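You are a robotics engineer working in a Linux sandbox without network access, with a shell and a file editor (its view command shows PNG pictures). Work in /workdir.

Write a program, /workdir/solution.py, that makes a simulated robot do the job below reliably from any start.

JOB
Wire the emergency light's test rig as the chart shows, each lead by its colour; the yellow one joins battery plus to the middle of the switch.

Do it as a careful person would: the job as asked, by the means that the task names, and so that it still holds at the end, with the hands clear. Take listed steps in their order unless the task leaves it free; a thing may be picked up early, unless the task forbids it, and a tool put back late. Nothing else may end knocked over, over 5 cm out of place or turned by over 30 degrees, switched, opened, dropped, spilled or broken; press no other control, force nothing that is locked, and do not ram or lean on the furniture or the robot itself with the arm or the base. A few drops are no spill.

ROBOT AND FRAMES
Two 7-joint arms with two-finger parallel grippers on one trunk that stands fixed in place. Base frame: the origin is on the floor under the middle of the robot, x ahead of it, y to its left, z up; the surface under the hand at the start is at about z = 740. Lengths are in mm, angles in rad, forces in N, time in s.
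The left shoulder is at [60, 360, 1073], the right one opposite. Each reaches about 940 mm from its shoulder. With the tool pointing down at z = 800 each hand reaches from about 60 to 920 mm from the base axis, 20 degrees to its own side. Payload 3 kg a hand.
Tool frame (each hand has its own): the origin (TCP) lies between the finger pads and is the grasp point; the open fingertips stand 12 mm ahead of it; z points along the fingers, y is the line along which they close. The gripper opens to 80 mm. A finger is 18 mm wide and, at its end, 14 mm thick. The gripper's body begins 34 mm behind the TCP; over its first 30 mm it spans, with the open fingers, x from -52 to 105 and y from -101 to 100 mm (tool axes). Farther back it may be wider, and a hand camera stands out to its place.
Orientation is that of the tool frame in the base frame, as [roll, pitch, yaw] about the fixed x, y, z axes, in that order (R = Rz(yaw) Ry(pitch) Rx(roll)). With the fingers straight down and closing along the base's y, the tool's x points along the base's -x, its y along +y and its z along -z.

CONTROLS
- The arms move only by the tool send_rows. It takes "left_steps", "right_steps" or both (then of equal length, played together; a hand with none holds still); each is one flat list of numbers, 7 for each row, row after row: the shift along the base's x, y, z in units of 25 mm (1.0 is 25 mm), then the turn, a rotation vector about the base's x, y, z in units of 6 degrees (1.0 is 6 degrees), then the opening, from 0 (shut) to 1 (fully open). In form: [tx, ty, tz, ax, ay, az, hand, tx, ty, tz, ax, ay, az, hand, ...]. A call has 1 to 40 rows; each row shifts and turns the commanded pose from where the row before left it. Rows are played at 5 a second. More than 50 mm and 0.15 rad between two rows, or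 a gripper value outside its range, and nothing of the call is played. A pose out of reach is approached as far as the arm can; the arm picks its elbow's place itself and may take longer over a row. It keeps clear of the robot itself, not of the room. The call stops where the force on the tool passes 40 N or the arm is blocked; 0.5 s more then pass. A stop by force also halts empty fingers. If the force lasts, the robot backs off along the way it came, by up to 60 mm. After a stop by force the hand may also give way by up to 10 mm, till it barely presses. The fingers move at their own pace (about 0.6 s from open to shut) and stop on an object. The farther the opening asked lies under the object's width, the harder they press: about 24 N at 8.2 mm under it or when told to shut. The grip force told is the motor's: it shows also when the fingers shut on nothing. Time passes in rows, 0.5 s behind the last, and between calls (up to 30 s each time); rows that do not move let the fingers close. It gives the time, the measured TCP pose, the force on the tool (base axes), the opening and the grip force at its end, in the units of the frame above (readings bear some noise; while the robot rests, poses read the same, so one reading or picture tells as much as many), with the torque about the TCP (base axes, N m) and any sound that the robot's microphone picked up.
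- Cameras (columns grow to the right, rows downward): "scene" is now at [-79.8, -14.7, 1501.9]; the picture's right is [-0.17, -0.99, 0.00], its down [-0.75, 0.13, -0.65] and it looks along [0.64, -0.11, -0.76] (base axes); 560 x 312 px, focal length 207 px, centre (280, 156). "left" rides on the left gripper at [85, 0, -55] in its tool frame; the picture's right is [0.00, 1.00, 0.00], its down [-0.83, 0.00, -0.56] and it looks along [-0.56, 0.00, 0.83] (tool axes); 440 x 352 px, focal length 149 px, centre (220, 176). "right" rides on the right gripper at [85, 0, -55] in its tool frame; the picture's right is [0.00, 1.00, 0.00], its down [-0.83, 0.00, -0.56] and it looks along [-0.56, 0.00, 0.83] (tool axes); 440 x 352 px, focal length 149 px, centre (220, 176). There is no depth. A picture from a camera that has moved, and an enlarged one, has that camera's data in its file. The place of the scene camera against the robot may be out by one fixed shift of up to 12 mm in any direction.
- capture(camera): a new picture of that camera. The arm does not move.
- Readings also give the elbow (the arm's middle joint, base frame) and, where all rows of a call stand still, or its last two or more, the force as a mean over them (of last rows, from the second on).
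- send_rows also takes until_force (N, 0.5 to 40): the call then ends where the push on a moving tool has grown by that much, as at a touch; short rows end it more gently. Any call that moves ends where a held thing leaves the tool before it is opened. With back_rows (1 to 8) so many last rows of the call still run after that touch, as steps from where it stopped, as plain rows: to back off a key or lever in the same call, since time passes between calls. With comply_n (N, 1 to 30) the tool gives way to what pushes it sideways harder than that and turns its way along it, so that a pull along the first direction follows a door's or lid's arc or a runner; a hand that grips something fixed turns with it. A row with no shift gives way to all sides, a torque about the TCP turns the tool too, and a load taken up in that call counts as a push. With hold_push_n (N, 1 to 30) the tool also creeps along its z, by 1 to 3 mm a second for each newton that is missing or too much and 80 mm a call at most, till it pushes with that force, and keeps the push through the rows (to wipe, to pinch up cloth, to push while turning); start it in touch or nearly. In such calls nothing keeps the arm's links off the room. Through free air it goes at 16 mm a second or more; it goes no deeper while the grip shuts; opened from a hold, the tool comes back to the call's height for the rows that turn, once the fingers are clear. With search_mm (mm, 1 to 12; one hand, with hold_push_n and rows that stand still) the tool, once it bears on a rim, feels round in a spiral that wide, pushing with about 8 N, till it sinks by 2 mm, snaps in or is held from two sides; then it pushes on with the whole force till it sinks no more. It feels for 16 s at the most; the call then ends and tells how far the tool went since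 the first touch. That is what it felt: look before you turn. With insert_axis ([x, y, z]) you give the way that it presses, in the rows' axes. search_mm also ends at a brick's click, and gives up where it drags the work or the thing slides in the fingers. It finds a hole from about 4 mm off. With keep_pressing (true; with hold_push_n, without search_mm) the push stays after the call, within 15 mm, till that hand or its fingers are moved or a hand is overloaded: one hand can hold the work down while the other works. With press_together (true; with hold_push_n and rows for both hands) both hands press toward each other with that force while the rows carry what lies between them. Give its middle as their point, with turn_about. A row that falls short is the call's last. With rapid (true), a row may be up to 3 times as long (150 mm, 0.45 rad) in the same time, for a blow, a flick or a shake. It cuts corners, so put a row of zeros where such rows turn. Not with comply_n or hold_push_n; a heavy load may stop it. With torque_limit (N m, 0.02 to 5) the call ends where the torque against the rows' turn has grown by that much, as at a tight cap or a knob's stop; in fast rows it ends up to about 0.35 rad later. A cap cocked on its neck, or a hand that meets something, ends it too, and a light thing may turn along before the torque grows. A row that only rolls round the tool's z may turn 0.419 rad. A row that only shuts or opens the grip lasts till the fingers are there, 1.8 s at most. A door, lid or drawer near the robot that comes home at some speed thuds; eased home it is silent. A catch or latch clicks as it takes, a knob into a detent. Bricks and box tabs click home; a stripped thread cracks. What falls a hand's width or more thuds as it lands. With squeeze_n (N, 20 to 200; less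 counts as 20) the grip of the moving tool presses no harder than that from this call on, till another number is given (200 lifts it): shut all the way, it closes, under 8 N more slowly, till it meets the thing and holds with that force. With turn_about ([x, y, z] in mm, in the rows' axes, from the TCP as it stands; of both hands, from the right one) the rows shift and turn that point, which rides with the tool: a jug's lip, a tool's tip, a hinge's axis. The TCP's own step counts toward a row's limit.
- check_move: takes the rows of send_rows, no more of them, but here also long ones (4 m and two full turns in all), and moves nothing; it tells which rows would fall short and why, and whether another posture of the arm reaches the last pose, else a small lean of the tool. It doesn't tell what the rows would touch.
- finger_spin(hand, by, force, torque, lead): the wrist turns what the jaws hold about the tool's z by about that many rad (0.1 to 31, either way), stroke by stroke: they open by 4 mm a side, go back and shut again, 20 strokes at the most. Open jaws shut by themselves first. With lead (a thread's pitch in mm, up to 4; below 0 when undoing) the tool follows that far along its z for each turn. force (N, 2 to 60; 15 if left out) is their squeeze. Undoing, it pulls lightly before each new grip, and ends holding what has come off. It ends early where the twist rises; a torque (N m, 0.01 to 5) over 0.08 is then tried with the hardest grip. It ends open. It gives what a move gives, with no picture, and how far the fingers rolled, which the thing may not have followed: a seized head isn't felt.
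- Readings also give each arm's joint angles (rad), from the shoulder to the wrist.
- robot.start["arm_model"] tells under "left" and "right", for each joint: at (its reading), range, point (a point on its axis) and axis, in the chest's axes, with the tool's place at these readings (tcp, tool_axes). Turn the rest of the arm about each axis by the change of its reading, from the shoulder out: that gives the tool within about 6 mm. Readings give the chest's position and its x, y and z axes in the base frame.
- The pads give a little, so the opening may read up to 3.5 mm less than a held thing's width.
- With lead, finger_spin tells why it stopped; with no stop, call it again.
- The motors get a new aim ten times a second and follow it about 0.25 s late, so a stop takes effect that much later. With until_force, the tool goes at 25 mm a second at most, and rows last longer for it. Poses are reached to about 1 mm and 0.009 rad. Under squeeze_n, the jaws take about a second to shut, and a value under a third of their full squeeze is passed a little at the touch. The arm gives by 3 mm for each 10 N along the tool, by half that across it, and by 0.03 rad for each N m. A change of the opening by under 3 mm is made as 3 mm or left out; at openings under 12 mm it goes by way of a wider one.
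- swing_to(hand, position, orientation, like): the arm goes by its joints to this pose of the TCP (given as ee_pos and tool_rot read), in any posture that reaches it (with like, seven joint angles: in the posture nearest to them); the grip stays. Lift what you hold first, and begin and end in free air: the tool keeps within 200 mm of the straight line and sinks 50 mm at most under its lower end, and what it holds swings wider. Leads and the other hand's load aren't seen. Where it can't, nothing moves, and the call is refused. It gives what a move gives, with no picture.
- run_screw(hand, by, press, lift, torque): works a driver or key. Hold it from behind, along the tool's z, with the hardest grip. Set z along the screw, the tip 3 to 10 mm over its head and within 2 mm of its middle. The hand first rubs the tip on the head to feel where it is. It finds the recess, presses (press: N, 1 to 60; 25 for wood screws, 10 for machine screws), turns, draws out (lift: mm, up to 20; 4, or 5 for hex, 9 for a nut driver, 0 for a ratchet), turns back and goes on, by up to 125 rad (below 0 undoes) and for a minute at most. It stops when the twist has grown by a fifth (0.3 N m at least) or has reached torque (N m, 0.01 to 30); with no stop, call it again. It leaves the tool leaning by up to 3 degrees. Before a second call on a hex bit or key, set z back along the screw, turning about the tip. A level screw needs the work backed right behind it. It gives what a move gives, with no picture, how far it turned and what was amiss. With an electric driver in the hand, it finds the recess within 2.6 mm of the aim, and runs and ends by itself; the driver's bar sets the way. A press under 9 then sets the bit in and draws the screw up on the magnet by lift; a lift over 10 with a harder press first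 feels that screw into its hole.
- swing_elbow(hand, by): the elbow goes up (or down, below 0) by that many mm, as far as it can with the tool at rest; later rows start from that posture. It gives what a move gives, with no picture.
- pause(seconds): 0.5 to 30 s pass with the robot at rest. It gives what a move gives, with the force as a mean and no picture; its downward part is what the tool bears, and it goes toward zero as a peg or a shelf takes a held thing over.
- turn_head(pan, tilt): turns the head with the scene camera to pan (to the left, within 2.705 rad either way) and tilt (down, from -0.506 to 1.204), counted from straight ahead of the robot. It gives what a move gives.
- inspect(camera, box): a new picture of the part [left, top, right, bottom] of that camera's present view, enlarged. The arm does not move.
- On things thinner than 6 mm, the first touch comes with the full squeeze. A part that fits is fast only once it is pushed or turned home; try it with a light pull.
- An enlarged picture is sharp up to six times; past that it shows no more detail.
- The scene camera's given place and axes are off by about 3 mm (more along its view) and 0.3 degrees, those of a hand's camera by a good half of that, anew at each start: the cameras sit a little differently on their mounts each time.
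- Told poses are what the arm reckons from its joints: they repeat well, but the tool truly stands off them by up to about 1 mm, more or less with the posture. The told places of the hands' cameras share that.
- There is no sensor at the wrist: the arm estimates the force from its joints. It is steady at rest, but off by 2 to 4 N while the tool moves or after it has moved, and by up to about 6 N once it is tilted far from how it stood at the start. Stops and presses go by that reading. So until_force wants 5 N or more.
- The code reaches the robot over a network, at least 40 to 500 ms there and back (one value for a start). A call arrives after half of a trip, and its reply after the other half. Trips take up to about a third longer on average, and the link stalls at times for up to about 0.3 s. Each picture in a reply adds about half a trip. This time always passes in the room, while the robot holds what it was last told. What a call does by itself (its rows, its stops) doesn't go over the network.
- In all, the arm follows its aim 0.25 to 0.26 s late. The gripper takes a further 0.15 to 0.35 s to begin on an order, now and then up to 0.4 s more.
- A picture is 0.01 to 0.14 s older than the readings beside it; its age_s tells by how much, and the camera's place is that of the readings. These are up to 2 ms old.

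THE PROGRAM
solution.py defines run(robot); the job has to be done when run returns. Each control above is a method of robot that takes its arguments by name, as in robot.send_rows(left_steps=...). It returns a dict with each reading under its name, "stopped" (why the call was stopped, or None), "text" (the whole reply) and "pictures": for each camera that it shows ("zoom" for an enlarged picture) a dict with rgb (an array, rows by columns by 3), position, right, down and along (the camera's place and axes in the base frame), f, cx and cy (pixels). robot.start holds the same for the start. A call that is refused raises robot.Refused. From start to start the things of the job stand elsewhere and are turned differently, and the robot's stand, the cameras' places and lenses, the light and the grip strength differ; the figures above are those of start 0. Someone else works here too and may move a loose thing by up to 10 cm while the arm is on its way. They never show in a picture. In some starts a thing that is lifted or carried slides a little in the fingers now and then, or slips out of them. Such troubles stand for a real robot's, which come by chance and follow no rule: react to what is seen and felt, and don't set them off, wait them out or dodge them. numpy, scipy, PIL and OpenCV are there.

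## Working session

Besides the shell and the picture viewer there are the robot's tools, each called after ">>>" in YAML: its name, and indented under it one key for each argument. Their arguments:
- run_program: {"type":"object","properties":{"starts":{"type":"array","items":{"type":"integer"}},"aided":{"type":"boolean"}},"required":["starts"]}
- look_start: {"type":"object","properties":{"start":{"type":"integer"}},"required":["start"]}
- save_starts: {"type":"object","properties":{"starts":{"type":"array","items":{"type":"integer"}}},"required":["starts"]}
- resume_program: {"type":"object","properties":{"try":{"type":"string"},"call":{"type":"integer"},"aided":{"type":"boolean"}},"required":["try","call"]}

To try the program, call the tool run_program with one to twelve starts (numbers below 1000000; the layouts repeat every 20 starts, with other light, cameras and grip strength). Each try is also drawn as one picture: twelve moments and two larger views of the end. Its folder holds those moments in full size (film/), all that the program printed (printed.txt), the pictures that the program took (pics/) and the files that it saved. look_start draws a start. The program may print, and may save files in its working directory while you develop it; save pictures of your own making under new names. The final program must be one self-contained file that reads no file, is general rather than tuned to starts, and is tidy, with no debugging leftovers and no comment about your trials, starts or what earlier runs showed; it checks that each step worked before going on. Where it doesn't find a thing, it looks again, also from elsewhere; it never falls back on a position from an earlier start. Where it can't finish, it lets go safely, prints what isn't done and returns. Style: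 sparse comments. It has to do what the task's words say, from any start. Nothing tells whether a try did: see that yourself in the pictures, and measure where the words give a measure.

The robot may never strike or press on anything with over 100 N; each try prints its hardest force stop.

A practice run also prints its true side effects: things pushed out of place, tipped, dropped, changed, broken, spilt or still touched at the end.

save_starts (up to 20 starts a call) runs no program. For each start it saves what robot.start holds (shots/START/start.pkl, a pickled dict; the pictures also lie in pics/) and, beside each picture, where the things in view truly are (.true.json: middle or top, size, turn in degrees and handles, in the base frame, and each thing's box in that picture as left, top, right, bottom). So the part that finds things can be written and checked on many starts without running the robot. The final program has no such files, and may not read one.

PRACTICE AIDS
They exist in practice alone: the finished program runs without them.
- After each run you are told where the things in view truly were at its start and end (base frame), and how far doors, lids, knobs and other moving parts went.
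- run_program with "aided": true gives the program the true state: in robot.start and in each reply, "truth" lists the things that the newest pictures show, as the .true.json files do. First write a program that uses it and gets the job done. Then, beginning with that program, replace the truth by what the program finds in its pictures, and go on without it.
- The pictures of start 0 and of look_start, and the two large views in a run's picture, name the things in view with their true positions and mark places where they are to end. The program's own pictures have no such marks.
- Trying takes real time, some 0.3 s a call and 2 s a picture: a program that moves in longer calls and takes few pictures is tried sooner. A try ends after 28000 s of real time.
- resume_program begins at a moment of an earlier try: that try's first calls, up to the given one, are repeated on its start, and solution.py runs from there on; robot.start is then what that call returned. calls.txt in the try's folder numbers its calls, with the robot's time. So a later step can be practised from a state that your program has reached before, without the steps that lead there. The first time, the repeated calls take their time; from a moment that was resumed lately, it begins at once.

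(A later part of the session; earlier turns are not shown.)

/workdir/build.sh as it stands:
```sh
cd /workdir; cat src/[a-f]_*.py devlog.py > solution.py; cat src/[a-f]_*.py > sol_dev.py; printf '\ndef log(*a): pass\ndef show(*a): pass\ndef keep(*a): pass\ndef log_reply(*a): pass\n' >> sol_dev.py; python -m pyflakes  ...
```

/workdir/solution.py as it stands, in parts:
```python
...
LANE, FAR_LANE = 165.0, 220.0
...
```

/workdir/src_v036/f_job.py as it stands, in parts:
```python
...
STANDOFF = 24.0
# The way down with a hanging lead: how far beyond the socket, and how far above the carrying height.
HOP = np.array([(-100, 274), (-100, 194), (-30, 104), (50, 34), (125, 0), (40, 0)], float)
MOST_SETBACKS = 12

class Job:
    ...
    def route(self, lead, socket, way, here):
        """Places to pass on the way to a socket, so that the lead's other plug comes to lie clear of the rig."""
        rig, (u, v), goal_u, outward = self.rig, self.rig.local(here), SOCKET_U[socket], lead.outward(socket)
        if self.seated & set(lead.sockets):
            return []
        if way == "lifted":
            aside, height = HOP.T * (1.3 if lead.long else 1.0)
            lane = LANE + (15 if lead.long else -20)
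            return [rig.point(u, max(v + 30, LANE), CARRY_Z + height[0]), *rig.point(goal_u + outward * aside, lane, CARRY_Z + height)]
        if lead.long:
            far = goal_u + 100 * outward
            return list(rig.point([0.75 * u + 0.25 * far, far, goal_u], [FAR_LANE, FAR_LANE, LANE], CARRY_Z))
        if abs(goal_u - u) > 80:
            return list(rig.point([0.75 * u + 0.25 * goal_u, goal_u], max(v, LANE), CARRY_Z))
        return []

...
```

```bash
cd /workdir && cat src/a_base.py src/b_rig.py
```

```text
"""Wire the emergency light's test rig. Lengths are in mm, angles in rad."""
import itertools
from dataclasses import dataclass, replace
from functools import cache

import cv2
import numpy as np
from scipy import ndimage
from scipy.optimize import least_squares
from scipy.sparse import csr_matrix
from scipy.sparse.csgraph import dijkstra
from scipy.spatial.transform import Rotation

TABLE = 740.0
UP = np.array([0.0, 0.0, 1.0])
HANDS = ("left", "right")
SIDE = {"left": 1, "right": -1}

# The rig: sockets from left to right, measured from the middle of its face.
SOCKET_U = np.array([0, 32, 78, 110, 142, 174, 220, 252, 284, 330, 362, 394, 440, 472]) - 236.0
SOCKET_Z, SEATED_V = TABLE + 36, 16.0
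BOARD_HALF, BOARD_RIM = 276.0, 12.0
SOCKETS = ("12 V -", "12 V +", "relay 86", "relay 85", "relay 87a", "relay 30", "switch II", "switch MID", "switch I",
           "lamp A+", "lamp B+", "lamp -", "battery -", "battery +")


@dataclass(frozen=True)
class Lead:
    colour: str
    sockets: tuple
    long: bool = False

    def outward(self, socket):
        """The way along the face from the lead's other socket to this one."""
        return 1 if socket == max(self.sockets) else -1


CHART = (Lead("red", (1, 2)), Lead("black", (0, 3)), Lead("blue", (5, 6)), Lead("purple", (8, 10)), Lead("black", (11, 12)),
         Lead("white", (4, 9), long=True), Lead("yellow", (7, 13), long=True))


class Trouble(Exception):
    """A step did not work."""


def unit(v):
    return v / np.linalg.norm(v, axis=-1, keepdims=True)


def wrap(angle):
    return (angle + np.pi) % (2 * np.pi) - np.pi


def heading(yaw, pitch=0.0):
    return np.array([np.cos(yaw) * np.cos(pitch), np.sin(yaw) * np.cos(pitch), np.sin(pitch)])


def across(yaw):
    return heading(yaw + np.pi / 2)


def level(place, z):
    return place * np.array([1.0, 1.0, 0.0]) + z * UP


def apart(a, b):
    return np.linalg.norm((np.asarray(a) - b)[..., :2], axis=-1)


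def disc(radius):
    return cv2.getStructuringElement(cv2.MORPH_ELLIPSE, (2 * int(radius) + 1,) * 2)


def fingers_down(yaw):
    """Tool orientation whose camera looks toward this yaw."""
    return np.column_stack([-heading(yaw), across(yaw), -UP])


class View:
    """A picture with its camera."""

    def __init__(self, picture, shift=0.0):
        self.rgb = np.ascontiguousarray(picture["rgb"])
        self.eye = np.array(picture["position"], float) + shift
        self.axes = np.array([picture[k] for k in ("right", "down", "along")], float)
        self.f = float(picture["f"])
        self.centre = np.array([picture["cx"], picture["cy"]], float) - 0.5
        self.size = np.array(self.rgb.shape[1::-1])

    def project(self, points):
        local = (np.asarray(points) - self.eye) @ self.axes.T
        return self.centre + self.f * local[..., :2] / np.maximum(local[..., 2:], 1e-3)

    def ray(self, pixels):
        flat = (np.asarray(pixels, float) - self.centre) / self.f
        return flat @ self.axes[:2] + self.axes[2]

    def on_level(self, pixels, z):
        rays = self.ray(pixels)
        return self.eye + rays * ((z - self.eye[2]) / np.minimum(rays[..., 2:], -1e-3))

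    def sees(self, points, margin=0):
        pixels = self.project(points)
        return np.all((pixels >= margin) & (pixels <= self.size - 1 - margin), axis=-1)

    def sample(self, points, image=None):
        """The picture's values at a 2D array of places."""
        pixels = self.project(points).astype(np.float32)
        image = self.rgb if image is None else image
        return cv2.remap(image, pixels[..., 0], pixels[..., 1], cv2.INTER_LINEAR)


def crossing(views, places):
    """The point nearest to the rays from these views through these places."""
    rays = [unit(place - view.eye) for view, place in zip(views, places)]
    flats = [np.eye(3) - np.outer(ray, ray) for ray in rays]
    return np.linalg.solve(sum(flats), sum(flat @ view.eye for flat, view in zip(flats, views)))


def lattice(origin, down, right, rows, columns):
    return origin + np.asarray(rows)[:, None, None] * down + np.asarray(columns)[None, :, None] * right


def peaks(score, spacing, least):
    """Rows and columns of the local maxima, best first, to a fraction of a cell."""
    found = np.argwhere((score == ndimage.maximum_filter(score, spacing)) & (score > least))
    found = found[np.all((found > 0) & (found < np.array(score.shape) - 1), axis=1)]
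    result = []
    for r, c in sorted(found, key=lambda rc: -score[tuple(rc)]):
        if all(np.hypot(r - row, c - column) > spacing / 2 for row, column in result):
            result.append((r + vertex(*score[r - 1:r + 2, c]), c + vertex(*score[r, c - 1:c + 2])))
    return np.array(result).reshape(-1, 2)


def vertex(before, top, after):
    return 0.5 * (before - after) / min(before - 2 * top + after, -1e-9)


class Body:
    """The robot's arms and cameras."""

    def __init__(self, robot):
        self.robot = robot
        self.state = robot.start
        self.heard = ""
        self.opening = {hand: 80.0 for hand in HANDS}
        self.lens = {name: View(p) for name, p in robot.start["pictures"].items()}
        self.shift = {name: np.zeros(3) for name in self.lens}
        self.mount = {}
        for hand in HANDS:
            turn = self.turn(hand)
            self.mount[hand] = ((self.lens[hand].eye - self.place(hand)) @ turn, self.lens[hand].axes @ turn)

    def ask(self, control, **arguments):
        reply = getattr(self.robot, control)(**arguments)
        self.heard += str(reply.get("heard") or "")
        log_reply(control, reply)
        return reply

    def place(self, hand):
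        return np.array(self.state[hand + "_ee_pos"], float)

    def turn(self, hand):
        return Rotation.from_euler("xyz", self.state[hand + "_tool_rot"]).as_matrix()

    def yaw(self, hand):
        """The tool's yaw, counted within the range of this wrist."""
        forward, middle = -self.turn(hand)[:, 0], -0.6 * SIDE[hand]
        return middle + wrap(np.arctan2(forward[1], forward[0]) - middle)

    def width(self, hand):
        return self.state[hand + "_opening"]

    def force(self, hand):
        return np.array(self.state[hand + "_force"], float)

    def rows(self, hand, path, speed):
        """Rows through the (place, yaw) points of a path, fingers down, at about this speed in mm/s."""
        place, yaw, rows = self.place(hand), self.yaw(hand), []
        lean = Rotation.from_matrix(fingers_down(yaw) @ self.turn(hand).T).as_rotvec()
        for goal, goal_yaw in path:
            spin = np.zeros(3) if goal_yaw is None else lean + (goal_yaw - yaw) * UP
            count = int(np.ceil(max(np.linalg.norm(goal - place) / (speed / 5), np.linalg.norm(spin) / 0.14, 1)))
            rows += [[*(goal - place) / count / 25, *np.degrees(spin) / count / 6, self.opening[hand] / 80]] * count
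            place = goal
            if goal_yaw is not None:
                yaw, lean = goal_yaw, np.zeros(3)
        return rows

    def play(self, rows, **options):
        count = max(len(r) for r in rows.values())
        rows = {hand: r + [[0] * 6 + r[-1][6:]] * (count - len(r)) for hand, r in rows.items()}
        for first in range(0, count, 40):
            steps = {hand + "_steps": np.ravel(r[first:first + 40]).astype(float).tolist() for hand, r in rows.items()}
            self.state = self.ask("send_rows", **steps, **options)
            if self.state["stopped"]:
                break
        return self.state

    def follow(self, hand, path, speed=200.0, **options):
        return self.play({hand: self.rows(hand, path, speed)}, **options)

    def go(self, hand, place, yaw=None, speed=200.0, **options):
        return self.follow(hand, [(place, yaw)], speed, **options)

    def grip(self, hand, opening):
        self.opening[hand] = opening
        return self.play({hand: [[0] * 6 + [opening / 80]]})

    def look(self, camera, at=None, zoom=1.0):
        """A picture, enlarged about the place `at` if one is given."""
        lens, shift = self.lens[camera], self.shift[camera]
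        if camera in HANDS:
            turn = self.turn(camera)
            lens.eye = self.place(camera) + turn @ self.mount[camera][0]
            lens.axes = self.mount[camera][1] @ turn.T
            shift = turn @ shift
        if at is None:
            return View(self.ask("capture", camera=camera)["pictures"][camera], shift)
        size = lens.size / zoom
        corner = np.clip(lens.project(at) - size / 2, 0, lens.size - size)
        box = [float(v) for v in (*corner, *(corner + size))]
        return View(self.ask("inspect", camera=camera, box=box)["pictures"]["zoom"], shift)

    def take_posture(self, hand, joints):
        try:
            self.state = self.ask("swing_to", hand=hand, position=list(self.state[hand + "_ee_pos"]),
                                  orientation=list(self.state[hand + "_tool_rot"]), like=list(joints))
        except self.robot.Refused:
            pass

    def turn_head(self, pan, tilt):
        self.state = self.ask("turn_head", pan=pan, tilt=tilt)
        self.lens["scene"] = View(self.ask("capture", camera="scene")["pictures"]["scene"])

    def centre_camera(self, hand):
        """Find the hand camera's sideways offset from the mirror symmetry of the fingers."""
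        self.shift[hand] = np.zeros(3)
        self.shift[hand][1] = -mirror_line(self.look(hand, self.place(hand), 3.5), self.place(hand))


def mirror_line(view, middle, cell=0.2):
    patch = view.sample(lattice(middle, view.axes[1], view.axes[0], np.arange(-12, 12, cell), np.arange(-38, 38.01, cell)))
    edges = cv2.Sobel(cv2.GaussianBlur(np.log(patch.astype(np.float32).mean(axis=2) + 8), (0, 0), 2), -1, 1, 0)
    margin = int(10 / cell)
    score = cv2.matchTemplate(edges, -edges[:, margin:-margin][:, ::-1].copy(), cv2.TM_CCORR_NORMED)[0]
    best = 1 + np.argmax(score[1:-1])
    return (best + vertex(*score[best - 1:best + 2]) - margin) * cell / 2


@dataclass
class Rig:
    """The middle of the row of sockets, and the yaw in which plugs go in."""
    middle: np.ndarray
    yaw: float

    def point(self, u, v, z=None):
        """The place u to the right of the middle and v in front of the face."""
        u, v = np.broadcast_arrays(u, v)
        place = self.middle - u[..., None] * across(self.yaw) - v[..., None] * heading(self.yaw)
        if z is not None:
            place[..., 2] = z
        return place

    def local(self, points):
        offset = np.asarray(points) - self.middle
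        return -offset @ across(self.yaw), -offset @ heading(self.yaw)

    def covers(self, points, rim=BOARD_RIM):
        u, v = self.local(points)
        return (v < rim) & (np.abs(u) < BOARD_HALF)

    def socket(self, index):
        return self.point(SOCKET_U[index], 0.0)


def greenness(rgb):
    rgb = rgb.astype(np.float32)
    return (rgb[..., 1] - np.maximum(rgb[..., 0], rgb[..., 2])) / (rgb[..., 1] + 20)


def rough_rig(view):
    """The rig's pose to a few cm, from its green blocks."""
    grid = lattice(np.array([0, 0, SOCKET_Z + 12]), heading(0), across(0),
                   np.arange(250, 1150, 4.0), np.arange(-750, 750, 4.0))
    green = greenness(view.sample(grid)) > 0.3
    labels, count = ndimage.label(ndimage.binary_dilation(green, iterations=6))
    if count:
        areas = ndimage.sum(green, labels, range(1, count + 1))
        points = grid[green & (labels == 1 + np.argmax(areas))][:, :2]
        long_way = np.linalg.eigh(np.cov(points.T))[1][:, 1] if len(points) > 300 else None
        if long_way is not None:
            yaw = np.arctan(-long_way[0] / long_way[1])
            left = np.percentile(points @ across(yaw)[:2], [1, 99])
            front = np.percentile(points @ heading(yaw)[:2], 2) + 28
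            if abs(np.ptp(left) - 505) < 70:
                return Rig(front * heading(yaw) + left.mean() * across(yaw) + SOCKET_Z * UP, yaw)
    return None


def find_rings(view, rig, u_range, half_height, cell=0.5):
    """Pixels of the sockets' rings on the rig's face."""
    radius = np.hypot(*np.mgrid[-11:11.01:cell, -11:11.01:cell])
    template = cv2.GaussianBlur(((radius > 3.5) & (radius < 8)).astype(np.float32), (0, 0), 0.6 / cell)
    right = -across(rig.yaw)
    rows, columns = np.arange(-half_height - 11, half_height + 11, cell), np.arange(u_range[0] - 11, u_range[1] + 11, cell)
    red = view.sample(lattice(rig.middle, UP, right, rows, columns))[..., 0].astype(np.float32)
    score = cv2.matchTemplate(red, template, cv2.TM_CCOEFF_NORMED)
    found = peaks(score, int(12 / cell), 0.62) * cell
    places = rig.middle + (found[:, :1] - half_height) * UP + (found[:, 1:] + u_range[0]) * right
    return view.project(places[view.sees(places, 8)])


def fit_rig(views, guess, slack):
    """The rig's pose from its sockets' rings, or None."""
    rings = [(view, pixel) for view in views for pixel in find_rings(view, guess, (-236 - slack, 236 + slack), slack)]
    if len(rings) < 5:
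        return None
    spots = np.array([view.on_level(pixel, SOCKET_Z) for view, pixel in rings])
    best = (0, None, None)
    for a, b in itertools.permutations(spots, 2):
        gap = a - b
        yaw = np.arctan2(-gap[0], gap[1])
        if np.linalg.norm(gap) < 90 or abs(wrap(yaw - guess.yaw)) > 0.2:
            continue
        u, v = Rig(a, yaw).local(spots)
        for own in SOCKET_U[np.abs(SOCKET_U - guess.local(a)[0]) < slack]:
            miss = np.hypot((u + own)[:, None] - SOCKET_U, v[:, None])
            merit = np.sum(np.maximum(0, 1 - (miss.min(1) / 6) ** 2))
            if merit > best[0]:
                best = (merit, Rig(a + own * across(yaw), yaw), miss)
    merit, rig, miss = best
    if merit < 4.5:
        return None
    matches = [(*ring, row.argmin()) for ring, row in zip(rings, miss) if row.min() < 6]

    def errors(x):
        trial = Rig(x[:3], x[3])
        seen = [(view.project(trial.socket(k)) - pixel) * np.linalg.norm(view.eye - trial.socket(k)) / view.f
                for view, pixel, k in matches]
        return np.append(np.ravel(seen), 0.1 * (x[2] - SOCKET_Z))

    x = least_squares(errors, [*rig.middle, rig.yaw], loss="soft_l1", f_scale=0.3).x
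    return Rig(x[:3], x[3])
```

```bash
cd /workdir && cat src/c_plugs.py src/d_grasp.py
```

```text
# Log colour of each lead against the bench: brightness, red over blue, green over both.
TINTS = {
    "white": (0.66, 0.45, -0.02), "red": (-0.36, 1.36, -0.46), "black": (-0.74, 0.24, -0.01),
    "blue": (-0.62, -0.61, -0.05), "purple": (-0.38, 0.08, -0.64), "yellow": (-0.04, 1.5, 0.42),
}
PLUG_RADIUS, PLUG_HALF, PIN_TIP = 6.0, 15.0, 25.0
LYING = TABLE + PLUG_RADIUS


@dataclass
class Plug:
    """The middle of a plug's body and the way its pin points."""
    colour: str
    middle: np.ndarray
    yaw: float
    pitch: float = 0.0
    misfit: float = 0.0

    def along(self, distance):
        return self.middle + np.multiply.outer(distance, heading(self.yaw, self.pitch))

    def lies_flat(self):
        return self.middle[2] < LYING + 5 and abs(self.pitch) < 0.15


def log_colour(rgb):
    r, g, b = np.log(cv2.GaussianBlur(rgb.astype(np.float32), (0, 0), 0.7) + 8).transpose(2, 0, 1)
    return np.dstack([(r + g + b) / 3, r - b, g - (r + b) / 2])


def bench_tint(view, rig):
    zone = rig.point(*np.meshgrid(np.arange(-280, 280, 5.0), np.arange(30, 260, 5.0)), TABLE)
    return np.median(view.sample(zone, log_colour(view.rgb))[view.sees(zone)], axis=0)


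def smooth_step(x, low, high):
    return np.clip((x - low) / (high - low), 0, 1).astype(np.float32)


class Sight:
    """A view, with how much of each pixel is covered by each lead's colour or by anything at all."""

    def __init__(self, view, bench):
        self.view = view
        colour = log_colour(view.rgb)
        bare = ((np.abs(colour[..., 1] - bench[1]) < 0.13) & (np.abs(colour[..., 2] - bench[2]) < 0.08)).astype(np.float32)
        pixels_per_mm = view.f / (view.eye[2] - TABLE)
        reach = np.clip(9 * pixels_per_mm, 6, 30)
        self.bench = cv2.morphologyEx(bare, cv2.MORPH_OPEN, np.ones((3, 3)))
        bare *= colour[..., 0] > cv2.GaussianBlur(colour[..., 0], (0, 0), reach / 2) - 0.12
        total, weight = 1e-5 * bench[0], 1e-5
        for sigma, share in ((reach, 1.0), (3 * reach, 0.05)):
            total = total + share * cv2.GaussianBlur(bare * colour[..., 0], (0, 0), sigma)
            weight = weight + share * cv2.GaussianBlur(bare, (0, 0), sigma)
        colour[..., 0] -= total / weight
        colour[..., 1:] -= bench[1:]
        scale = np.array([0.55, 1.0, 1.5], np.float32)
        colour *= scale
        tints = np.array(list(TINTS.values()), np.float32) * scale
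        amount = np.clip(colour @ tints.T / np.sum(tints ** 2, axis=1), 0, 2.2)
        off = np.linalg.norm(colour[..., None, :] - amount[..., None] * tints, axis=-1)
        nearest = off.argmin(axis=-1)
        # Close up, contact shadows are dark enough to pass for black.
        amount[..., list(TINTS).index("black")] -= 0.4 * smooth_step(pixels_per_mm, 1.0, 1.7)
        self.cover = {name: smooth_step(amount[..., k], 0.25, 0.65) * (nearest == k) * smooth_step(off[..., k], 0.55, 0.4)
                      for k, name in enumerate(TINTS)}
        self.cover["black"] = cv2.morphologyEx(self.cover["black"], cv2.MORPH_CLOSE, disc(2 * pixels_per_mm))
        self.clutter = np.maximum(sum(self.cover.values()), smooth_step(np.hypot(colour[..., 1], colour[..., 2]), 0.2, 0.35))


def outline_distance(plug, eye, rays):
    """How far rays pass outside the coloured part of a plug, and where along its axis."""
    axis = heading(plug.yaw, plug.pitch)
    offset = eye - plug.middle
    cos = rays @ axis
    sin = np.sqrt(np.maximum(1 - cos ** 2, 1e-4))
    aside = np.abs(rays @ np.cross(axis, offset)) / sin
    along = (offset @ axis - cos * (rays @ offset)) / sin ** 2

    def barrel(first, last, radius):
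        bulge = np.sqrt(np.maximum(radius ** 2 - aside ** 2, 0)) * np.abs(cos)
        return np.maximum(aside - radius, np.maximum(first - along, along - last) * sin - bulge)

    sleeve = barrel(-PIN_TIP, -PLUG_HALF, np.interp(along, [-PIN_TIP, -PLUG_HALF], [2.7, 4.0]))
    coloured = np.minimum(np.minimum(barrel(-PLUG_HALF, PLUG_HALF, PLUG_RADIUS), sleeve), barrel(-60, 0, 1.9))
    return coloured, barrel(0, PIN_TIP, 3.0), along


def fit_plug(sights, plug, free_height=False):
    """Fit a plug's outline to what the sights show, flat on the bench or in any attitude."""
    def posed(x):
        height, pitch = x[3:] if free_height else (plug.middle[2], plug.pitch)
        return Plug(plug.colour, np.array([x[0], x[1], height]), wrap(x[2]), pitch)

    x = np.array([*plug.middle[:2], plug.yaw, plug.middle[2], plug.pitch][:5 if free_height else 3])
    for softness in (1.3, 0.7):
        now, data = posed(x), []
        for sight in sights:
            view, axis = sight.view, heading(now.yaw, now.pitch)
            places = lattice(now.middle, axis, unit(np.cross(axis, view.eye - now.middle)),
                             np.arange(-38, 38, 1.5), np.arange(-11, 11.1, 1.0))
            cover, clutter = view.sample(places, sight.cover[plug.colour]), view.sample(places, sight.clutter)
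            rays = unit(places - view.eye)
            coloured, pin, along = outline_distance(now, view.eye, rays)
            weight = view.sees(places) * (1 - 0.85 * smooth_step(clutter - cover, 0.3, 0.7))
            weight *= np.where((pin < 1) & (coloured > 0), 0.35 if plug.colour in ("black", "white") else 1.0, 1.0)
            weight *= np.where(along < -28, 0.6, 1.0)
            blur = np.hypot(softness, 0.5 * np.linalg.norm(view.eye - now.middle) / view.f)
            data.append((view.eye, rays.reshape(-1, 3), cover.ravel(), weight.ravel(), blur))

        def errors(y):
            trial = posed(y)
            parts = [weight * (0.5 - 0.5 * np.tanh(outline_distance(trial, eye, rays)[0] / blur) - cover)
                     for eye, rays, cover, weight, blur in data]
            return np.concatenate([*parts, 0.05 * (y[3:4] - LYING), 1.0 * y[4:]])

        x = x + least_squares(lambda step: errors(x + step), np.zeros(len(x)), x_scale=[1, 1, 0.05, 1, 0.05][:len(x)],
                              ftol=1e-3, max_nfev=15).x
    result = posed(x)
    result.misfit = np.sum(errors(x) ** 2) / max(sum(np.sum(weight ** 2 * cover) for _, _, cover, weight, _ in data), 1)
    return result


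def plug_kernels(cell):
    a, b = np.mgrid[-21:21.01:cell, -21:21.01:cell]
    for yaw in np.arange(0, np.pi, np.pi / 12):
        along, aside = np.abs(a * np.cos(yaw) + b * np.sin(yaw)), np.abs(b * np.cos(yaw) - a * np.sin(yaw))
        body, flank = (along < 14) & (aside < 4.6), (along < 14) & (aside > 9) & (aside < 13)
        yield yaw, (body / body.sum() - 0.8 * flank / flank.sum()).astype(np.float32)


def find_plugs(sight, colour, near, reach, cell=1.5):
    """The plugs of one colour that seem to lie on the bench near a place, likeliest first."""
    view, span = sight.view, np.arange(-reach - 30, reach + 30, cell)
    places = lattice(level(near, LYING), heading(0), across(0), span, span)
    seen = view.sees(places)
    if not seen.any():
        return []
    box = ndimage.find_objects(seen.astype(int))[0]
    places, seen = places[box], seen[box]
    on_bench = cv2.morphologyEx(view.sample(places, sight.bench), cv2.MORPH_CLOSE, disc(22 / cell)) > 0.5
    cover = view.sample(places, sight.cover[colour])
    yaws, kernels = zip(*plug_kernels(cell))
    scores = np.array([cv2.filter2D(cover, -1, kernel) for kernel in kernels])
    plugs = []
    allowed = seen & on_bench & (apart(places, near) < reach + 8)
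    for r, c in np.rint(peaks(scores.max(axis=0) * allowed, 9, 0.42)[:14]).astype(int):
        if any(np.linalg.norm(p.middle - places[r, c]) < 10 for p in plugs):
            continue
        yaw = yaws[scores[:, r, c].argmax()]
        best = min((fit_plug([sight], Plug(colour, places[r, c] + 2 * heading(way), way)) for way in (yaw, yaw + np.pi)),
                   key=lambda p: p.misfit)
        if best.misfit < 0.3 and view.sees(best.along([-28, 22])).all() and apart(best.middle, near) < reach:
            plugs.append(best)
    return distinct(plugs, 10)


def distinct(plugs, gap):
    plugs = sorted(plugs, key=lambda p: p.misfit)
    return [p for k, p in enumerate(plugs) if all(apart(p.middle, q.middle) > gap for q in plugs[:k])]


def trace_cables(sight, rig, colour, ends, cell=2.0):
    """For each pair of ends, the likeliest course of a cable of this colour between them, with its toll."""
    view = sight.view
    spots = view.on_level(view.project(np.array(ends)), LYING)
    low, high = spots.min(axis=0) - [220, 220, 0], spots.max(axis=0) + 220
    places = lattice(low, heading(0), across(0), *(np.arange(0, size, cell) for size in (high - low)[:2]))
    cover = view.sample(places, sight.cover[colour])
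    own = smooth_step(cv2.dilate(cover, disc(1)), 0.05, 0.3)
    other = np.minimum(view.sample(places, sight.clutter), 1)
    toll = (15.5 - np.maximum(14 * own, 9 * other) - cover + 30 * rig.covers(places, BOARD_RIM + 4)).ravel()
    index = np.arange(toll.size).reshape(places.shape[:2])
    a = np.concatenate([index[:-1].ravel(), index[:, :-1].ravel()])
    b = np.concatenate([index[1:].ravel(), index[:, 1:].ravel()])
    nodes = [index[tuple(np.rint((spot - low)[:2] / cell).astype(int))] for spot in spots]
    total, before = dijkstra(csr_matrix((toll[a] + toll[b], (a, b)), (toll.size,) * 2), False, nodes, True)
    courses = {}
    for first, last in itertools.combinations(range(len(ends)), 2):
        way = [nodes[last]]
        while way[-1] != nodes[first]:
            way.append(before[first, way[-1]])
        courses[first, last] = (total[first, nodes[last]], places.reshape(-1, 3)[way])
    return courses


GRASP_Z, HIGH_GRASP_Z = TABLE + 14.2, TABLE + 16.2
CARRY_Z, HOVER_Z, VIEW_Z = TABLE + 66, TABLE + 92, TABLE + 125
NEAREST, FARTHEST = 275.0, 775.0
PAD_HALF, FINGER = 9.0, 14.0
# The underside of the gripper and its camera: ahead of the TCP, and to its left.
PALM = np.array([(a, b) for a in (-17, 17) for b in np.linspace(-102, 102, 35)] + [(-70, -20), (-70, 20)], float)
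FINGERTIPS = np.array([(a, b) for a in (-PAD_HALF, PAD_HALF) for b in (-26, 0, 26)])
ENTRIES = (0, -12, 12, -24, 24, -36, 36, -50, 50, -65, -80, -95, -110)


def shoulder(hand):
    return np.array([60.0, 360.0 * SIDE[hand], 1073.0])


def reaches(hand, place):
    distance = apart(place, shoulder(hand))
    return (NEAREST < distance) & (distance < FARTHEST)


def within_reach(hand, place):
    offset = level(place - shoulder(hand), 0)
    return place - offset + unit(offset) * np.clip(np.linalg.norm(offset), NEAREST + 30, FARTHEST)


def best_hand(place):
    return min(HANDS, key=lambda hand: abs(apart(place, shoulder(hand)) - 500))


def wrist_yaw(hand, place, yaw):
    """This yaw as the wrist can take it at a place, or None."""
    offset = place - shoulder(hand)
    bearing = np.arctan2(offset[1], offset[0])
    for choice in (wrap(yaw), wrap(yaw) - SIDE[hand] * 2 * np.pi):
        if max(-3.8 + SIDE[hand] * bearing, -3.5) < SIDE[hand] * choice < min(2.15 + SIDE[hand] * bearing, 2.4):
            return choice
    return None


def placed(outline, place, yaw):
    return place + outline[:, :1] * heading(yaw) + outline[:, 1:] * across(yaw)


def clears_rig(rig, place, yaw):
    return not (rig.covers(placed(PALM, place, yaw), 2).any() or rig.covers(placed(FINGERTIPS, place, yaw)).any())


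@dataclass
class Grasp:
    """`entry` is where the fingers come down, counted from `place` along the tool's yaw."""
    hand: str
    place: np.ndarray
    yaw: float
    reverse: bool = False
    direct: bool = True
    cost: float = 0.0
    opening: float = 24.0
    entry: float = 0.0

    def landing(self):
        return self.place + self.entry * heading(self.yaw)

    def resembles(self, other):
        return apart(self.landing(), other.landing()) < 9 and abs(wrap(self.yaw - other.yaw)) < 0.35


def possible_grasps(rig, plug, socket, failed, hands=HANDS):
    """Grasps that reach and clear the rig, best first. Direct ones can take the plug on to its socket."""
    grasps = []
    for hand, reverse, skew, offset in itertools.product(hands, (False, True), (0, -0.25, 0.25, -0.5, 0.5), (-3, -7, -10)):
        place = level(plug.along(offset), GRASP_Z if plug.lies_flat() else max(GRASP_Z, plug.along(offset)[2] + 7))
        yaw = wrist_yaw(hand, place, plug.yaw + skew + np.pi * reverse)
        if yaw is None or not reaches(hand, place) or not clears_rig(rig, place, yaw):
            continue
        direct = not reverse and reaches(hand, rig.point(SOCKET_U[socket], 15))
        distances = [apart(p, shoulder(hand)) for p in (place, rig.socket(socket))]
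        cost = 500 * (not direct) + 100 * reverse + 120 * skew ** 2 + 0.6 * abs(offset + 3)
        cost += 0.05 * max(distances) + max(0, NEAREST + 55 - min(distances))
        cost += 15 * sum(old.hand == hand and apart(old.place, place) < 20 for old in failed)
        grasps.append(Grasp(hand, place, yaw, reverse, direct, cost, 24 + 16 * abs(skew)))
    return sorted(grasps, key=lambda g: g.cost)


def obstacles(sights, plug, places):
    """How surely something other than the plug is at these places: every sight has to allow it."""
    result = 1.0
    for sight in sights:
        view = sight.view
        coloured, pin, along = outline_distance(plug, view.eye, unit(places - view.eye))
        own = ((coloured < 1.5) & (along > -35)) | (pin < 2)
        other = view.sample(places, sight.clutter) - own * view.sample(places, sight.cover[plug.colour])
        other = np.where(own & (places[..., 2] < plug.middle[2]), 1.0, other * (pin > 2) * (np.abs(coloured) > 1.5))
        result = np.minimum(result, np.where(view.sees(places), other, 0.03))
    return result


def plan_grasp(rig, sights, plug, grasps, loop_gap, failed, cell=1.5):
    """The grasp, with its opening and way in, that meets the least of what lies around the plug.

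    A loop that gets between the fingers is carried off with them, so they come down outside the loops and slide in low.
    """
    rows, columns = np.arange(-135, 70, cell), np.arange(-81, 82, cell)
    bottom = TABLE if plug.lies_flat() else max(TABLE, plug.middle[2] - PLUG_RADIUS)
    floor = lattice(level(plug.middle, bottom), heading(plug.yaw), across(plug.yaw), rows, columns)
    beside = (np.abs(columns)[None, :] > PLUG_RADIUS + 2) * cell ** 2
    lying = obstacles(sights, plug, floor + 2 * UP) * beside
    raised = obstacles(sights, plug, floor + 9 * UP) * beside
    floating = np.max([obstacles(sights, plug, floor + z * UP) for z in range(16, 47, 5)], axis=0) * cell ** 2
    tall = np.maximum(raised, floating)
    floating += 0.3 * smooth_step(loop_gap(floor), 8, 0) * cell ** 2
    best = None
    for grasp, narrower in itertools.product(grasps, (0, 5)):
        if best is not None and grasp.cost > best.cost:
            break
        x, y = (floor - grasp.place) @ heading(grasp.yaw), np.abs((floor - grasp.place) @ across(grasp.yaw))
        half = (grasp.opening - narrower) / 2
        fingers = (y > half - 1) & (y < half + FINGER + 1)
        pinched = (y < half) & (np.abs(x) < PAD_HALF + 1)
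        cables = lying[pinched | fingers & (np.abs(x) < PAD_HALF)].sum()
        place = level(grasp.place, max(grasp.place[2], HIGH_GRASP_Z if cables > 12 else GRASP_Z))
        for entry in ENTRIES:
            landing = np.abs(x - entry) < PAD_HALF + 2
            swept = fingers & (x > min(entry, 0) - PAD_HALF) & (x < max(entry, 0) + PAD_HALF)
            option = replace(grasp, place=place, opening=2 * half, entry=entry)
            option.cost += (narrower + 0.15 * abs(entry) + 3 * (entry != 0) + 0.15 * cables + 0.6 * raised[pinched].sum()
                            + 0.5 * tall[landing & fingers].sum() + 0.6 * floating[landing & (y < half + FINGER / 2)].sum()
                            + 0.15 * raised[swept].sum() + 0.03 * lying[swept].sum()
                            + 80 * sum(option.resembles(old) for old in failed))
            if (best is None or option.cost < best.cost) and reaches(option.hand, option.landing()) \
                    and clears_rig(rig, option.landing(), option.yaw):
                best = option
    return best
```

```bash
cd /workdir && cat src/e_order.py devlog.py exp8.py rep.py t23.py
```

```text
LANE, FAR_LANE = 165.0, 220.0


@dataclass(eq=False)
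class Stage:
    """A lead as it lies now or is expected to lie: its filled sockets, its loose plugs and its course on the bench."""
    lead: Lead
    seated: tuple
    plugs: list
    course: np.ndarray
    moves: tuple = ()

    def loop_gap(self, rig, places):
        """How far places are from the part of the lead that floats in front of its sockets."""
        if not self.seated:
            return np.full(places.shape[:-1], np.inf)
        ends = SOCKET_U[list(self.seated)]
        (u, v), half = rig.local(places), np.ptp(ends) / 2
        bulge = 95 if half == 0 else 170 if self.lead.long else 128
        return np.hypot(u - ends.mean(), np.maximum(0, v + half - bulge)) - half

    def gap(self, places):
        """How near places come to the part of the lead that lies on the bench."""
        return apart(self.course[:, None], np.reshape(places, (-1, 3))).min(initial=np.inf)


@dataclass(eq=False)
class Move:
    """A plug goes to its socket while its lead is dragged or lifted, or it is only put aside."""
    before: Stage
    plug: Plug
    socket: int
    way: str
    after: Stage
    cost: float


def trailing_plug(rig, lead, plug, socket, way):
    """Where the other plug is likely to come to lie when this one is taken to a socket."""
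    inward, (u, v) = -lead.outward(socket), rig.local(plug.middle)
    offset = inward * (u - SOCKET_U[socket])
    if lead.long:
        aside, v, turn = 200, FAR_LANE, 1.4
    elif way == "lifted":
        aside, v, turn = 80, LANE + 15, 1.8
    else:
        v = np.clip(v - 10 - 45 * inward * wrap(plug.yaw - rig.yaw), 130 if offset > 80 else 50, 155)
        aside, turn = np.clip(62 + offset / 2, 50, 135), v / 95
    return Plug(lead.colour, rig.point(SOCKET_U[socket] + inward * aside, v, LYING), rig.yaw - inward * turn)


def half_done(rig, lead, socket, plug):
    cable = np.linspace(rig.point(SOCKET_U[socket], 120), plug.along(-60), 12)
    return Stage(lead, (socket,), [plug], np.vstack([cable, plug.along(np.arange(-60, PIN_TIP, 8))]))


def add_moves(rig, stage, failed):
    """Give a stage the ways in which its lead can be finished."""
    lead = stage.lead
    done = Stage(lead, lead.sockets, [], np.empty((0, 3)))

    def move(before, plug, socket, way, after, cost=0.0):
        grasps = possible_grasps(rig, plug, socket, failed)
        if grasps or before is not stage:
            cost += (grasps[0].cost if grasps else 900) + 100 * sum(apart(old.place, plug.middle) < 20 for old in failed)
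            before.moves += (Move(before, plug, socket, way, after, cost),)

    def finish(half):
        move(half, half.plugs[0], sum(lead.sockets) - half.seated[0], "dragged", done)
        return half

    if not stage.plugs:
        return
    if stage.seated:
        plug, socket = finish(stage).plugs[0], stage.seated[0]
        aside = Plug(lead.colour, rig.point(rig.local(plug.middle)[0], LANE + 10, LYING), rig.yaw)
        move(stage, plug, sum(lead.sockets) - socket, "aside", finish(half_done(rig, lead, socket, aside)), 60)
        return
    plugs = sorted(stage.plugs, key=lambda plug: rig.local(plug.along(-PIN_TIP))[0])
    leading = int(sum(SOCKET_U[k] - rig.local(plug.middle)[0] for k, plug in zip(lead.sockets, plugs)) > 0)
    ways = ("lifted",) if len(plugs) == 1 else ("dragged",) if lead.long else ("dragged", "lifted")
    for (k, plug), way in itertools.product(enumerate(plugs), ways):
        socket = lead.sockets[leading if lead.long else k]
        half = finish(half_done(rig, lead, socket, trailing_plug(rig, lead, plug, socket, way)))
        move(stage, plug, socket, way, half, 65 if way == "lifted" else 40 * (k != leading))


def clash(rig, move, other):
    """How much another lead is in the way of a move, or is disturbed by it."""
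    body, cover = move.plug.along(np.array([-12.0, 6.0])), 70 * len(other.seated) ** 2
    cost = (40 + cover) * smooth_step(other.loop_gap(rig, body).min(), 34, 14)
    cost += 45 * smooth_step(other.gap(body), 28, 10) + 12 * (len(other.seated) == 1)
    cost += sum(60 * smooth_step(move.before.gap(plug.along(np.array([-12.0, 0.0, 12.0]))), 14, 6) for plug in other.plugs)
    if not move.before.seated:
        cost += sum(0.7 * cover * smooth_step(other.loop_gap(rig, plug.middle), 22, 4) for plug in move.before.plugs)
        cost += 200 * (move.way != "lifted" and not other.seated and other.gap(move.before.course) < 2.5)
    return float(cost)


def next_move(rig, stages, setbacks):
    """The first move of the order in which the leads are least in each other's way."""
    clashes = cache(lambda move, other: clash(rig, move, other))

    def options(state):
        for k, stage in enumerate(state):
            others = state[:k] + state[k + 1:]
            for move in stage.moves:
                rest = least(state[:k] + (move.after,) + state[k + 1:])
                yield move.cost + sum(clashes(move, other) for other in others) + rest, move

    @cache
    def least(state):
        return min((cost for cost, _ in options(state)), default=0.0)

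    return min(options(tuple(stages)), key=lambda option: option[0] + 30 * setbacks[option[1].before.lead])[1]




_LOG = open("log.txt", "w")
_N = [0]
np.set_printoptions(suppress=True, precision=2, linewidth=250)


def log(*a):
    print(*[round(float(x), 2) if isinstance(x, float) else np.array(x) if isinstance(x, tuple) else x for x in a], file=_LOG, flush=True)


def show(sight, plugs):
    col = {'white': (255, 255, 255), 'red': (255, 0, 0), 'black': (90, 90, 90), 'blue': (0, 80, 255), 'purple': (200, 0, 255), 'yellow': (255, 255, 0)}
    o = np.zeros(sight.clutter.shape + (3,)) + sight.clutter[..., None] * [0, 70, 0]
    for k, a in sight.cover.items():
        o = o * (1 - a[..., None]) + a[..., None] * col[k]
    o = o.astype(np.uint8)
    for p in plugs:
        a, b, c = np.rint(sight.view.project(p.along([-15, 15, 25]))).astype(int)
        cv2.line(o, a, b, (0, 255, 0), 1); cv2.circle(o, c, 2, (0, 255, 255), -1); cv2.putText(o, '%.2f' % p.misfit, c + [4, 4], 0, .4, (0, 255, 255))
    _N[0] += 1
    cv2.imwrite('s%03d.jpg' % _N[0], np.hstack([sight.view.rgb, o])[..., ::-1])
    log('  pic s%03d' % _N[0])


def keep(view):
    _N[0] += 1
    cv2.imwrite('s%03d.jpg' % _N[0], view.rgb[..., ::-1])
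    log('  pic s%03d' % _N[0])


def log_reply(control, reply):
    if reply.get("heard") or reply.get("stopped"):
        log("   *", reply.get("t"), reply.get("heard"), str(reply.get("stopped"))[:110], "" if control == "send_rows" else control)


VARIANTS = {
    "now": [(-100, 145, 274), (-100, 145, 194), (-30, 145, 104), (50, 145, 34), (125, 145, 0), (40, 145, 0)],
    "low": [(-100, 145, 274), (-100, 145, 194), (-30, 145, 104), (50, 145, 34), (110, 150, -30), (40, 150, -30), (20, 135, 0)],
    "diag": [(-100, 145, 274), (-100, 145, 194), (-30, 145, 104), (50, 145, 34), (125, 145, 0)],
    "dip": [(-100, 145, 274), (-100, 145, 194), (-30, 145, 104), (40, 150, 20), (70, 155, -30), (60, 140, 0)],
    "short": [(-100, 145, 274), (-100, 145, 194), (-30, 145, 104), (10, 120, 34), (30, 90, 0)],
    "far": [(-110, 175, 274), (-110, 175, 194), (-50, 175, 104), (0, 165, 30), (20, 160, -30), (10, 135, 0)],
}


def _deliver(self, hand, lead, socket, way, ahead, below):
    rig, body, out = self.rig, self.body, lead.outward(socket)
    for _ in range(2):
        for name, legs in VARIANTS.items():
            u, v = rig.local(body.place(hand))
            route = [rig.point(u, max(v + 30, LANE), CARRY_Z + 274)] + [rig.point(SOCKET_U[socket] + out * a, b, CARRY_Z + h) for a, b, h in legs]
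            self.carry(hand, rig.point(SOCKET_U[socket], ahead + STANDOFF), rig.yaw, route)
            self.move(hand, [(rig.point(SOCKET_U[socket], ahead + STANDOFF, SOCKET_Z + below), rig.yaw)], 60)
            self.move(hand, [(rig.point(SOCKET_U[socket], ahead + 5, SOCKET_Z + below), rig.yaw)], 25)
            body.robot.pause(seconds=1.5)
            things = body.robot.capture(camera=hand).get("truth")
            things = things["things"] if isinstance(things, dict) else things
            here = body.place(hand)
            near = [t for t in things if t["name"] == lead.colour + " plug" and 20 < np.linalg.norm(np.array(t["centre"]) - here) and t["centre"][2] < 770]
            near = sorted(near, key=lambda t: apart(t["centre"], here))[:1]
            log("res", name, str([(round(-out * (rig.local(np.array(t["centre"]))[0] - SOCKET_U[socket])), round(rig.local(np.array(t["centre"]))[1]), round(t["centre"][2] - 746), round(t["yaw"] + 90)) for t in near]))
            self.move(hand, [(rig.point(SOCKET_U[socket], ahead + STANDOFF, SOCKET_Z + below), rig.yaw)], 60)
    raise body.robot.Refused("enough")


Job.deliver = _deliver


def next_move(rig, stages, setbacks):
    stage = next(s for s in stages if FORCE in s.lead.sockets)
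    return [m for m in stage.moves if m.socket == FORCE and m.way == "lifted"][0]
import sys,glob,re
# usage: rep.py runprefix [max steps] -> short report of each try
for d in sorted(glob.glob(f'runs/{sys.argv[1]}*')):
    try: L=open(d+'/log.txt').read().split('\n')
    except Exception: print(d,'no log'); continue
    end=[l for l in L if l.startswith('END')]
    order=' '.join(l.split()[2][:2]+l.split()[3]+'^'*('LIFT' in l)+'>'*('ASIDE' in l)+'!'*('RELAY' in l) for l in L if l.startswith('=='))
    print(d[5:],end[0] if end else 'NO END', order)
    cur=''; n=0; lim=int(sys.argv[2]) if len(sys.argv)>2 else 99
    for k,l in enumerate(L):
        if l.startswith('=='): cur=' '.join(l.split()[1:4]); n+=1
        if n>lim: break
        if l.startswith(('TROUBLE','NOT','set down','tug','felt','sweep','haul','held')) or (l.startswith('   *') and 'it sank' not in l and 'snap' not in l and 'changed by' not in l) or 'pop' in l or 'thud' in l: print('    ',cur,'|',l.strip()[:90])
        if l.startswith('push') and 'snap' not in L[k-1]: print('    ',cur,'|',l)
        if l.startswith('plug'):
            x=re.findall(r'-?\d+\.?\d*',l); z,p,m=float(x[2]),float(x[4]),float(x[5])
            if abs(z-746)>3 or abs(p)>0.1 or m>0.1: print('    ',cur,'|',l)
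        if l.startswith('grasp') and (abs(int(l.split()[-1]))>24 or float(l.split('cost')[1].split()[0])%500>90): print('    ',cur,'|',re.sub(r'rev \w+ |direct True ','',l))
        if l.startswith('ring 0'): print('    ',cur,'|',l)
import glob,re,numpy as np
U=np.array([0, 32, 78, 110, 142, 174, 220, 252, 284, 330, 362, 394, 440, 472]) - 236.0
pair={1:2,2:1,0:3,3:0,5:6,6:5,8:10,10:8,11:12,12:11,4:9,9:4,7:13,13:7}
out={'LIFT':[],'RELAY':[],'drag':[]}
for d in sorted(glob.glob('runs/026*')+glob.glob('runs/027*')+glob.glob('runs/036*')):
    L=open(d+'/log.txt').read().split('\n'); S=[]
    for l in L:
        if l.startswith('=='):
            x=re.findall(r'-?\d+\.?\d*',l); S.append(dict(t=float(x[0]),s=int(x[1]),u=float(x[2]),v=float(x[3]),yaw=float(x[4]),way=l.split()[-1] if l.split()[-1] in('LIFT','RELAY','ASIDE') else 'drag',ok=False))
        if 'snap' in l and S: S[-1]['ok']=True
    seated=set()
    for k,s in enumerate(S):
        if s['ok'] and pair[s['s']] not in seated and s['s'] not in (4,9,7,13):
            n=next((m for m in S[k+1:] if m['s'] in (pair[s['s']],s['s'])),None)
            inw=np.sign(pair[s['s']]-s['s'])
            if n: out[s['way']].append((d[5:].replace('_start',':'),s['s'],round(inw*(s['u']-U[s['s']])),round(s['v']),round(-inw*s['yaw'],1),'->',round(inw*(n['u']-U[s['s']])) if n['way']!='RELAY' else 'R',round(n['v']),round(-inw*n['yaw'],1)))
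        if s['ok']: seated.add(s['s'])
for w in ('LIFT','RELAY'):
    print(w,len(out[w]))
    for r in sorted(out[w],key=lambda r:r[7]): print('  ',*r)
print('drag',len(out['drag']))
for r in sorted(out['drag'],key=lambda r:r[7])[:14]: print('  ',*r)
```

```bash
cd /workdir && python - <<'E'
p='src/f_job.py'; s=open(p).read()
s=s.replace('''# The way down with a hanging lead: how far beyond the socket, and how far above the carrying height.
HOP = np.array([(-100, 274), (-100, 194), (-30, 104), (50, 34), (125, 0), (40, 0)], float)
''','''# The way down with a hanging lead: how far beyond the socket, in front of the face and above the carrying height.
SHORT_HOP = np.array([(-100, 145, 274), (-100, 145, 194), (-30, 145, 104), (40, 150, 20), (70, 155, -30), (60, 140, 0)])
LONG_HOP = np.array([(-130, 180, 356), (-130, 180, 252), (-40, 180, 135), (65, 180, 44), (160, 180, 0), (50, 180, 0)])
''')
s=s.replace('''            aside, height = HOP.T * (1.3 if lead.long else 1.0)
            lane = LANE + (15 if lead.long else -20)
''','''            aside, lane, height = (LONG_HOP if lead.long else SHORT_HOP).T
''')
open(p,'w').write(s)
E
sh build.sh; grep -n "HOP" solution.py; python -c "import solution"
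```

```text
786:SHORT_HOP = np.array([(-100, 145, 274), (-100, 145, 194), (-30, 145, 104), (40, 150, 20), (70, 155, -30), (60, 140, 0)])
787:LONG_HOP = np.array([(-130, 180, 356), (-130, 180, 252), (-40, 180, 135), (65, 180, 44), (160, 180, 0), (50, 180, 0)])
1054:            aside, lane, height = (LONG_HOP if lead.long else SHORT_HOP).T
```

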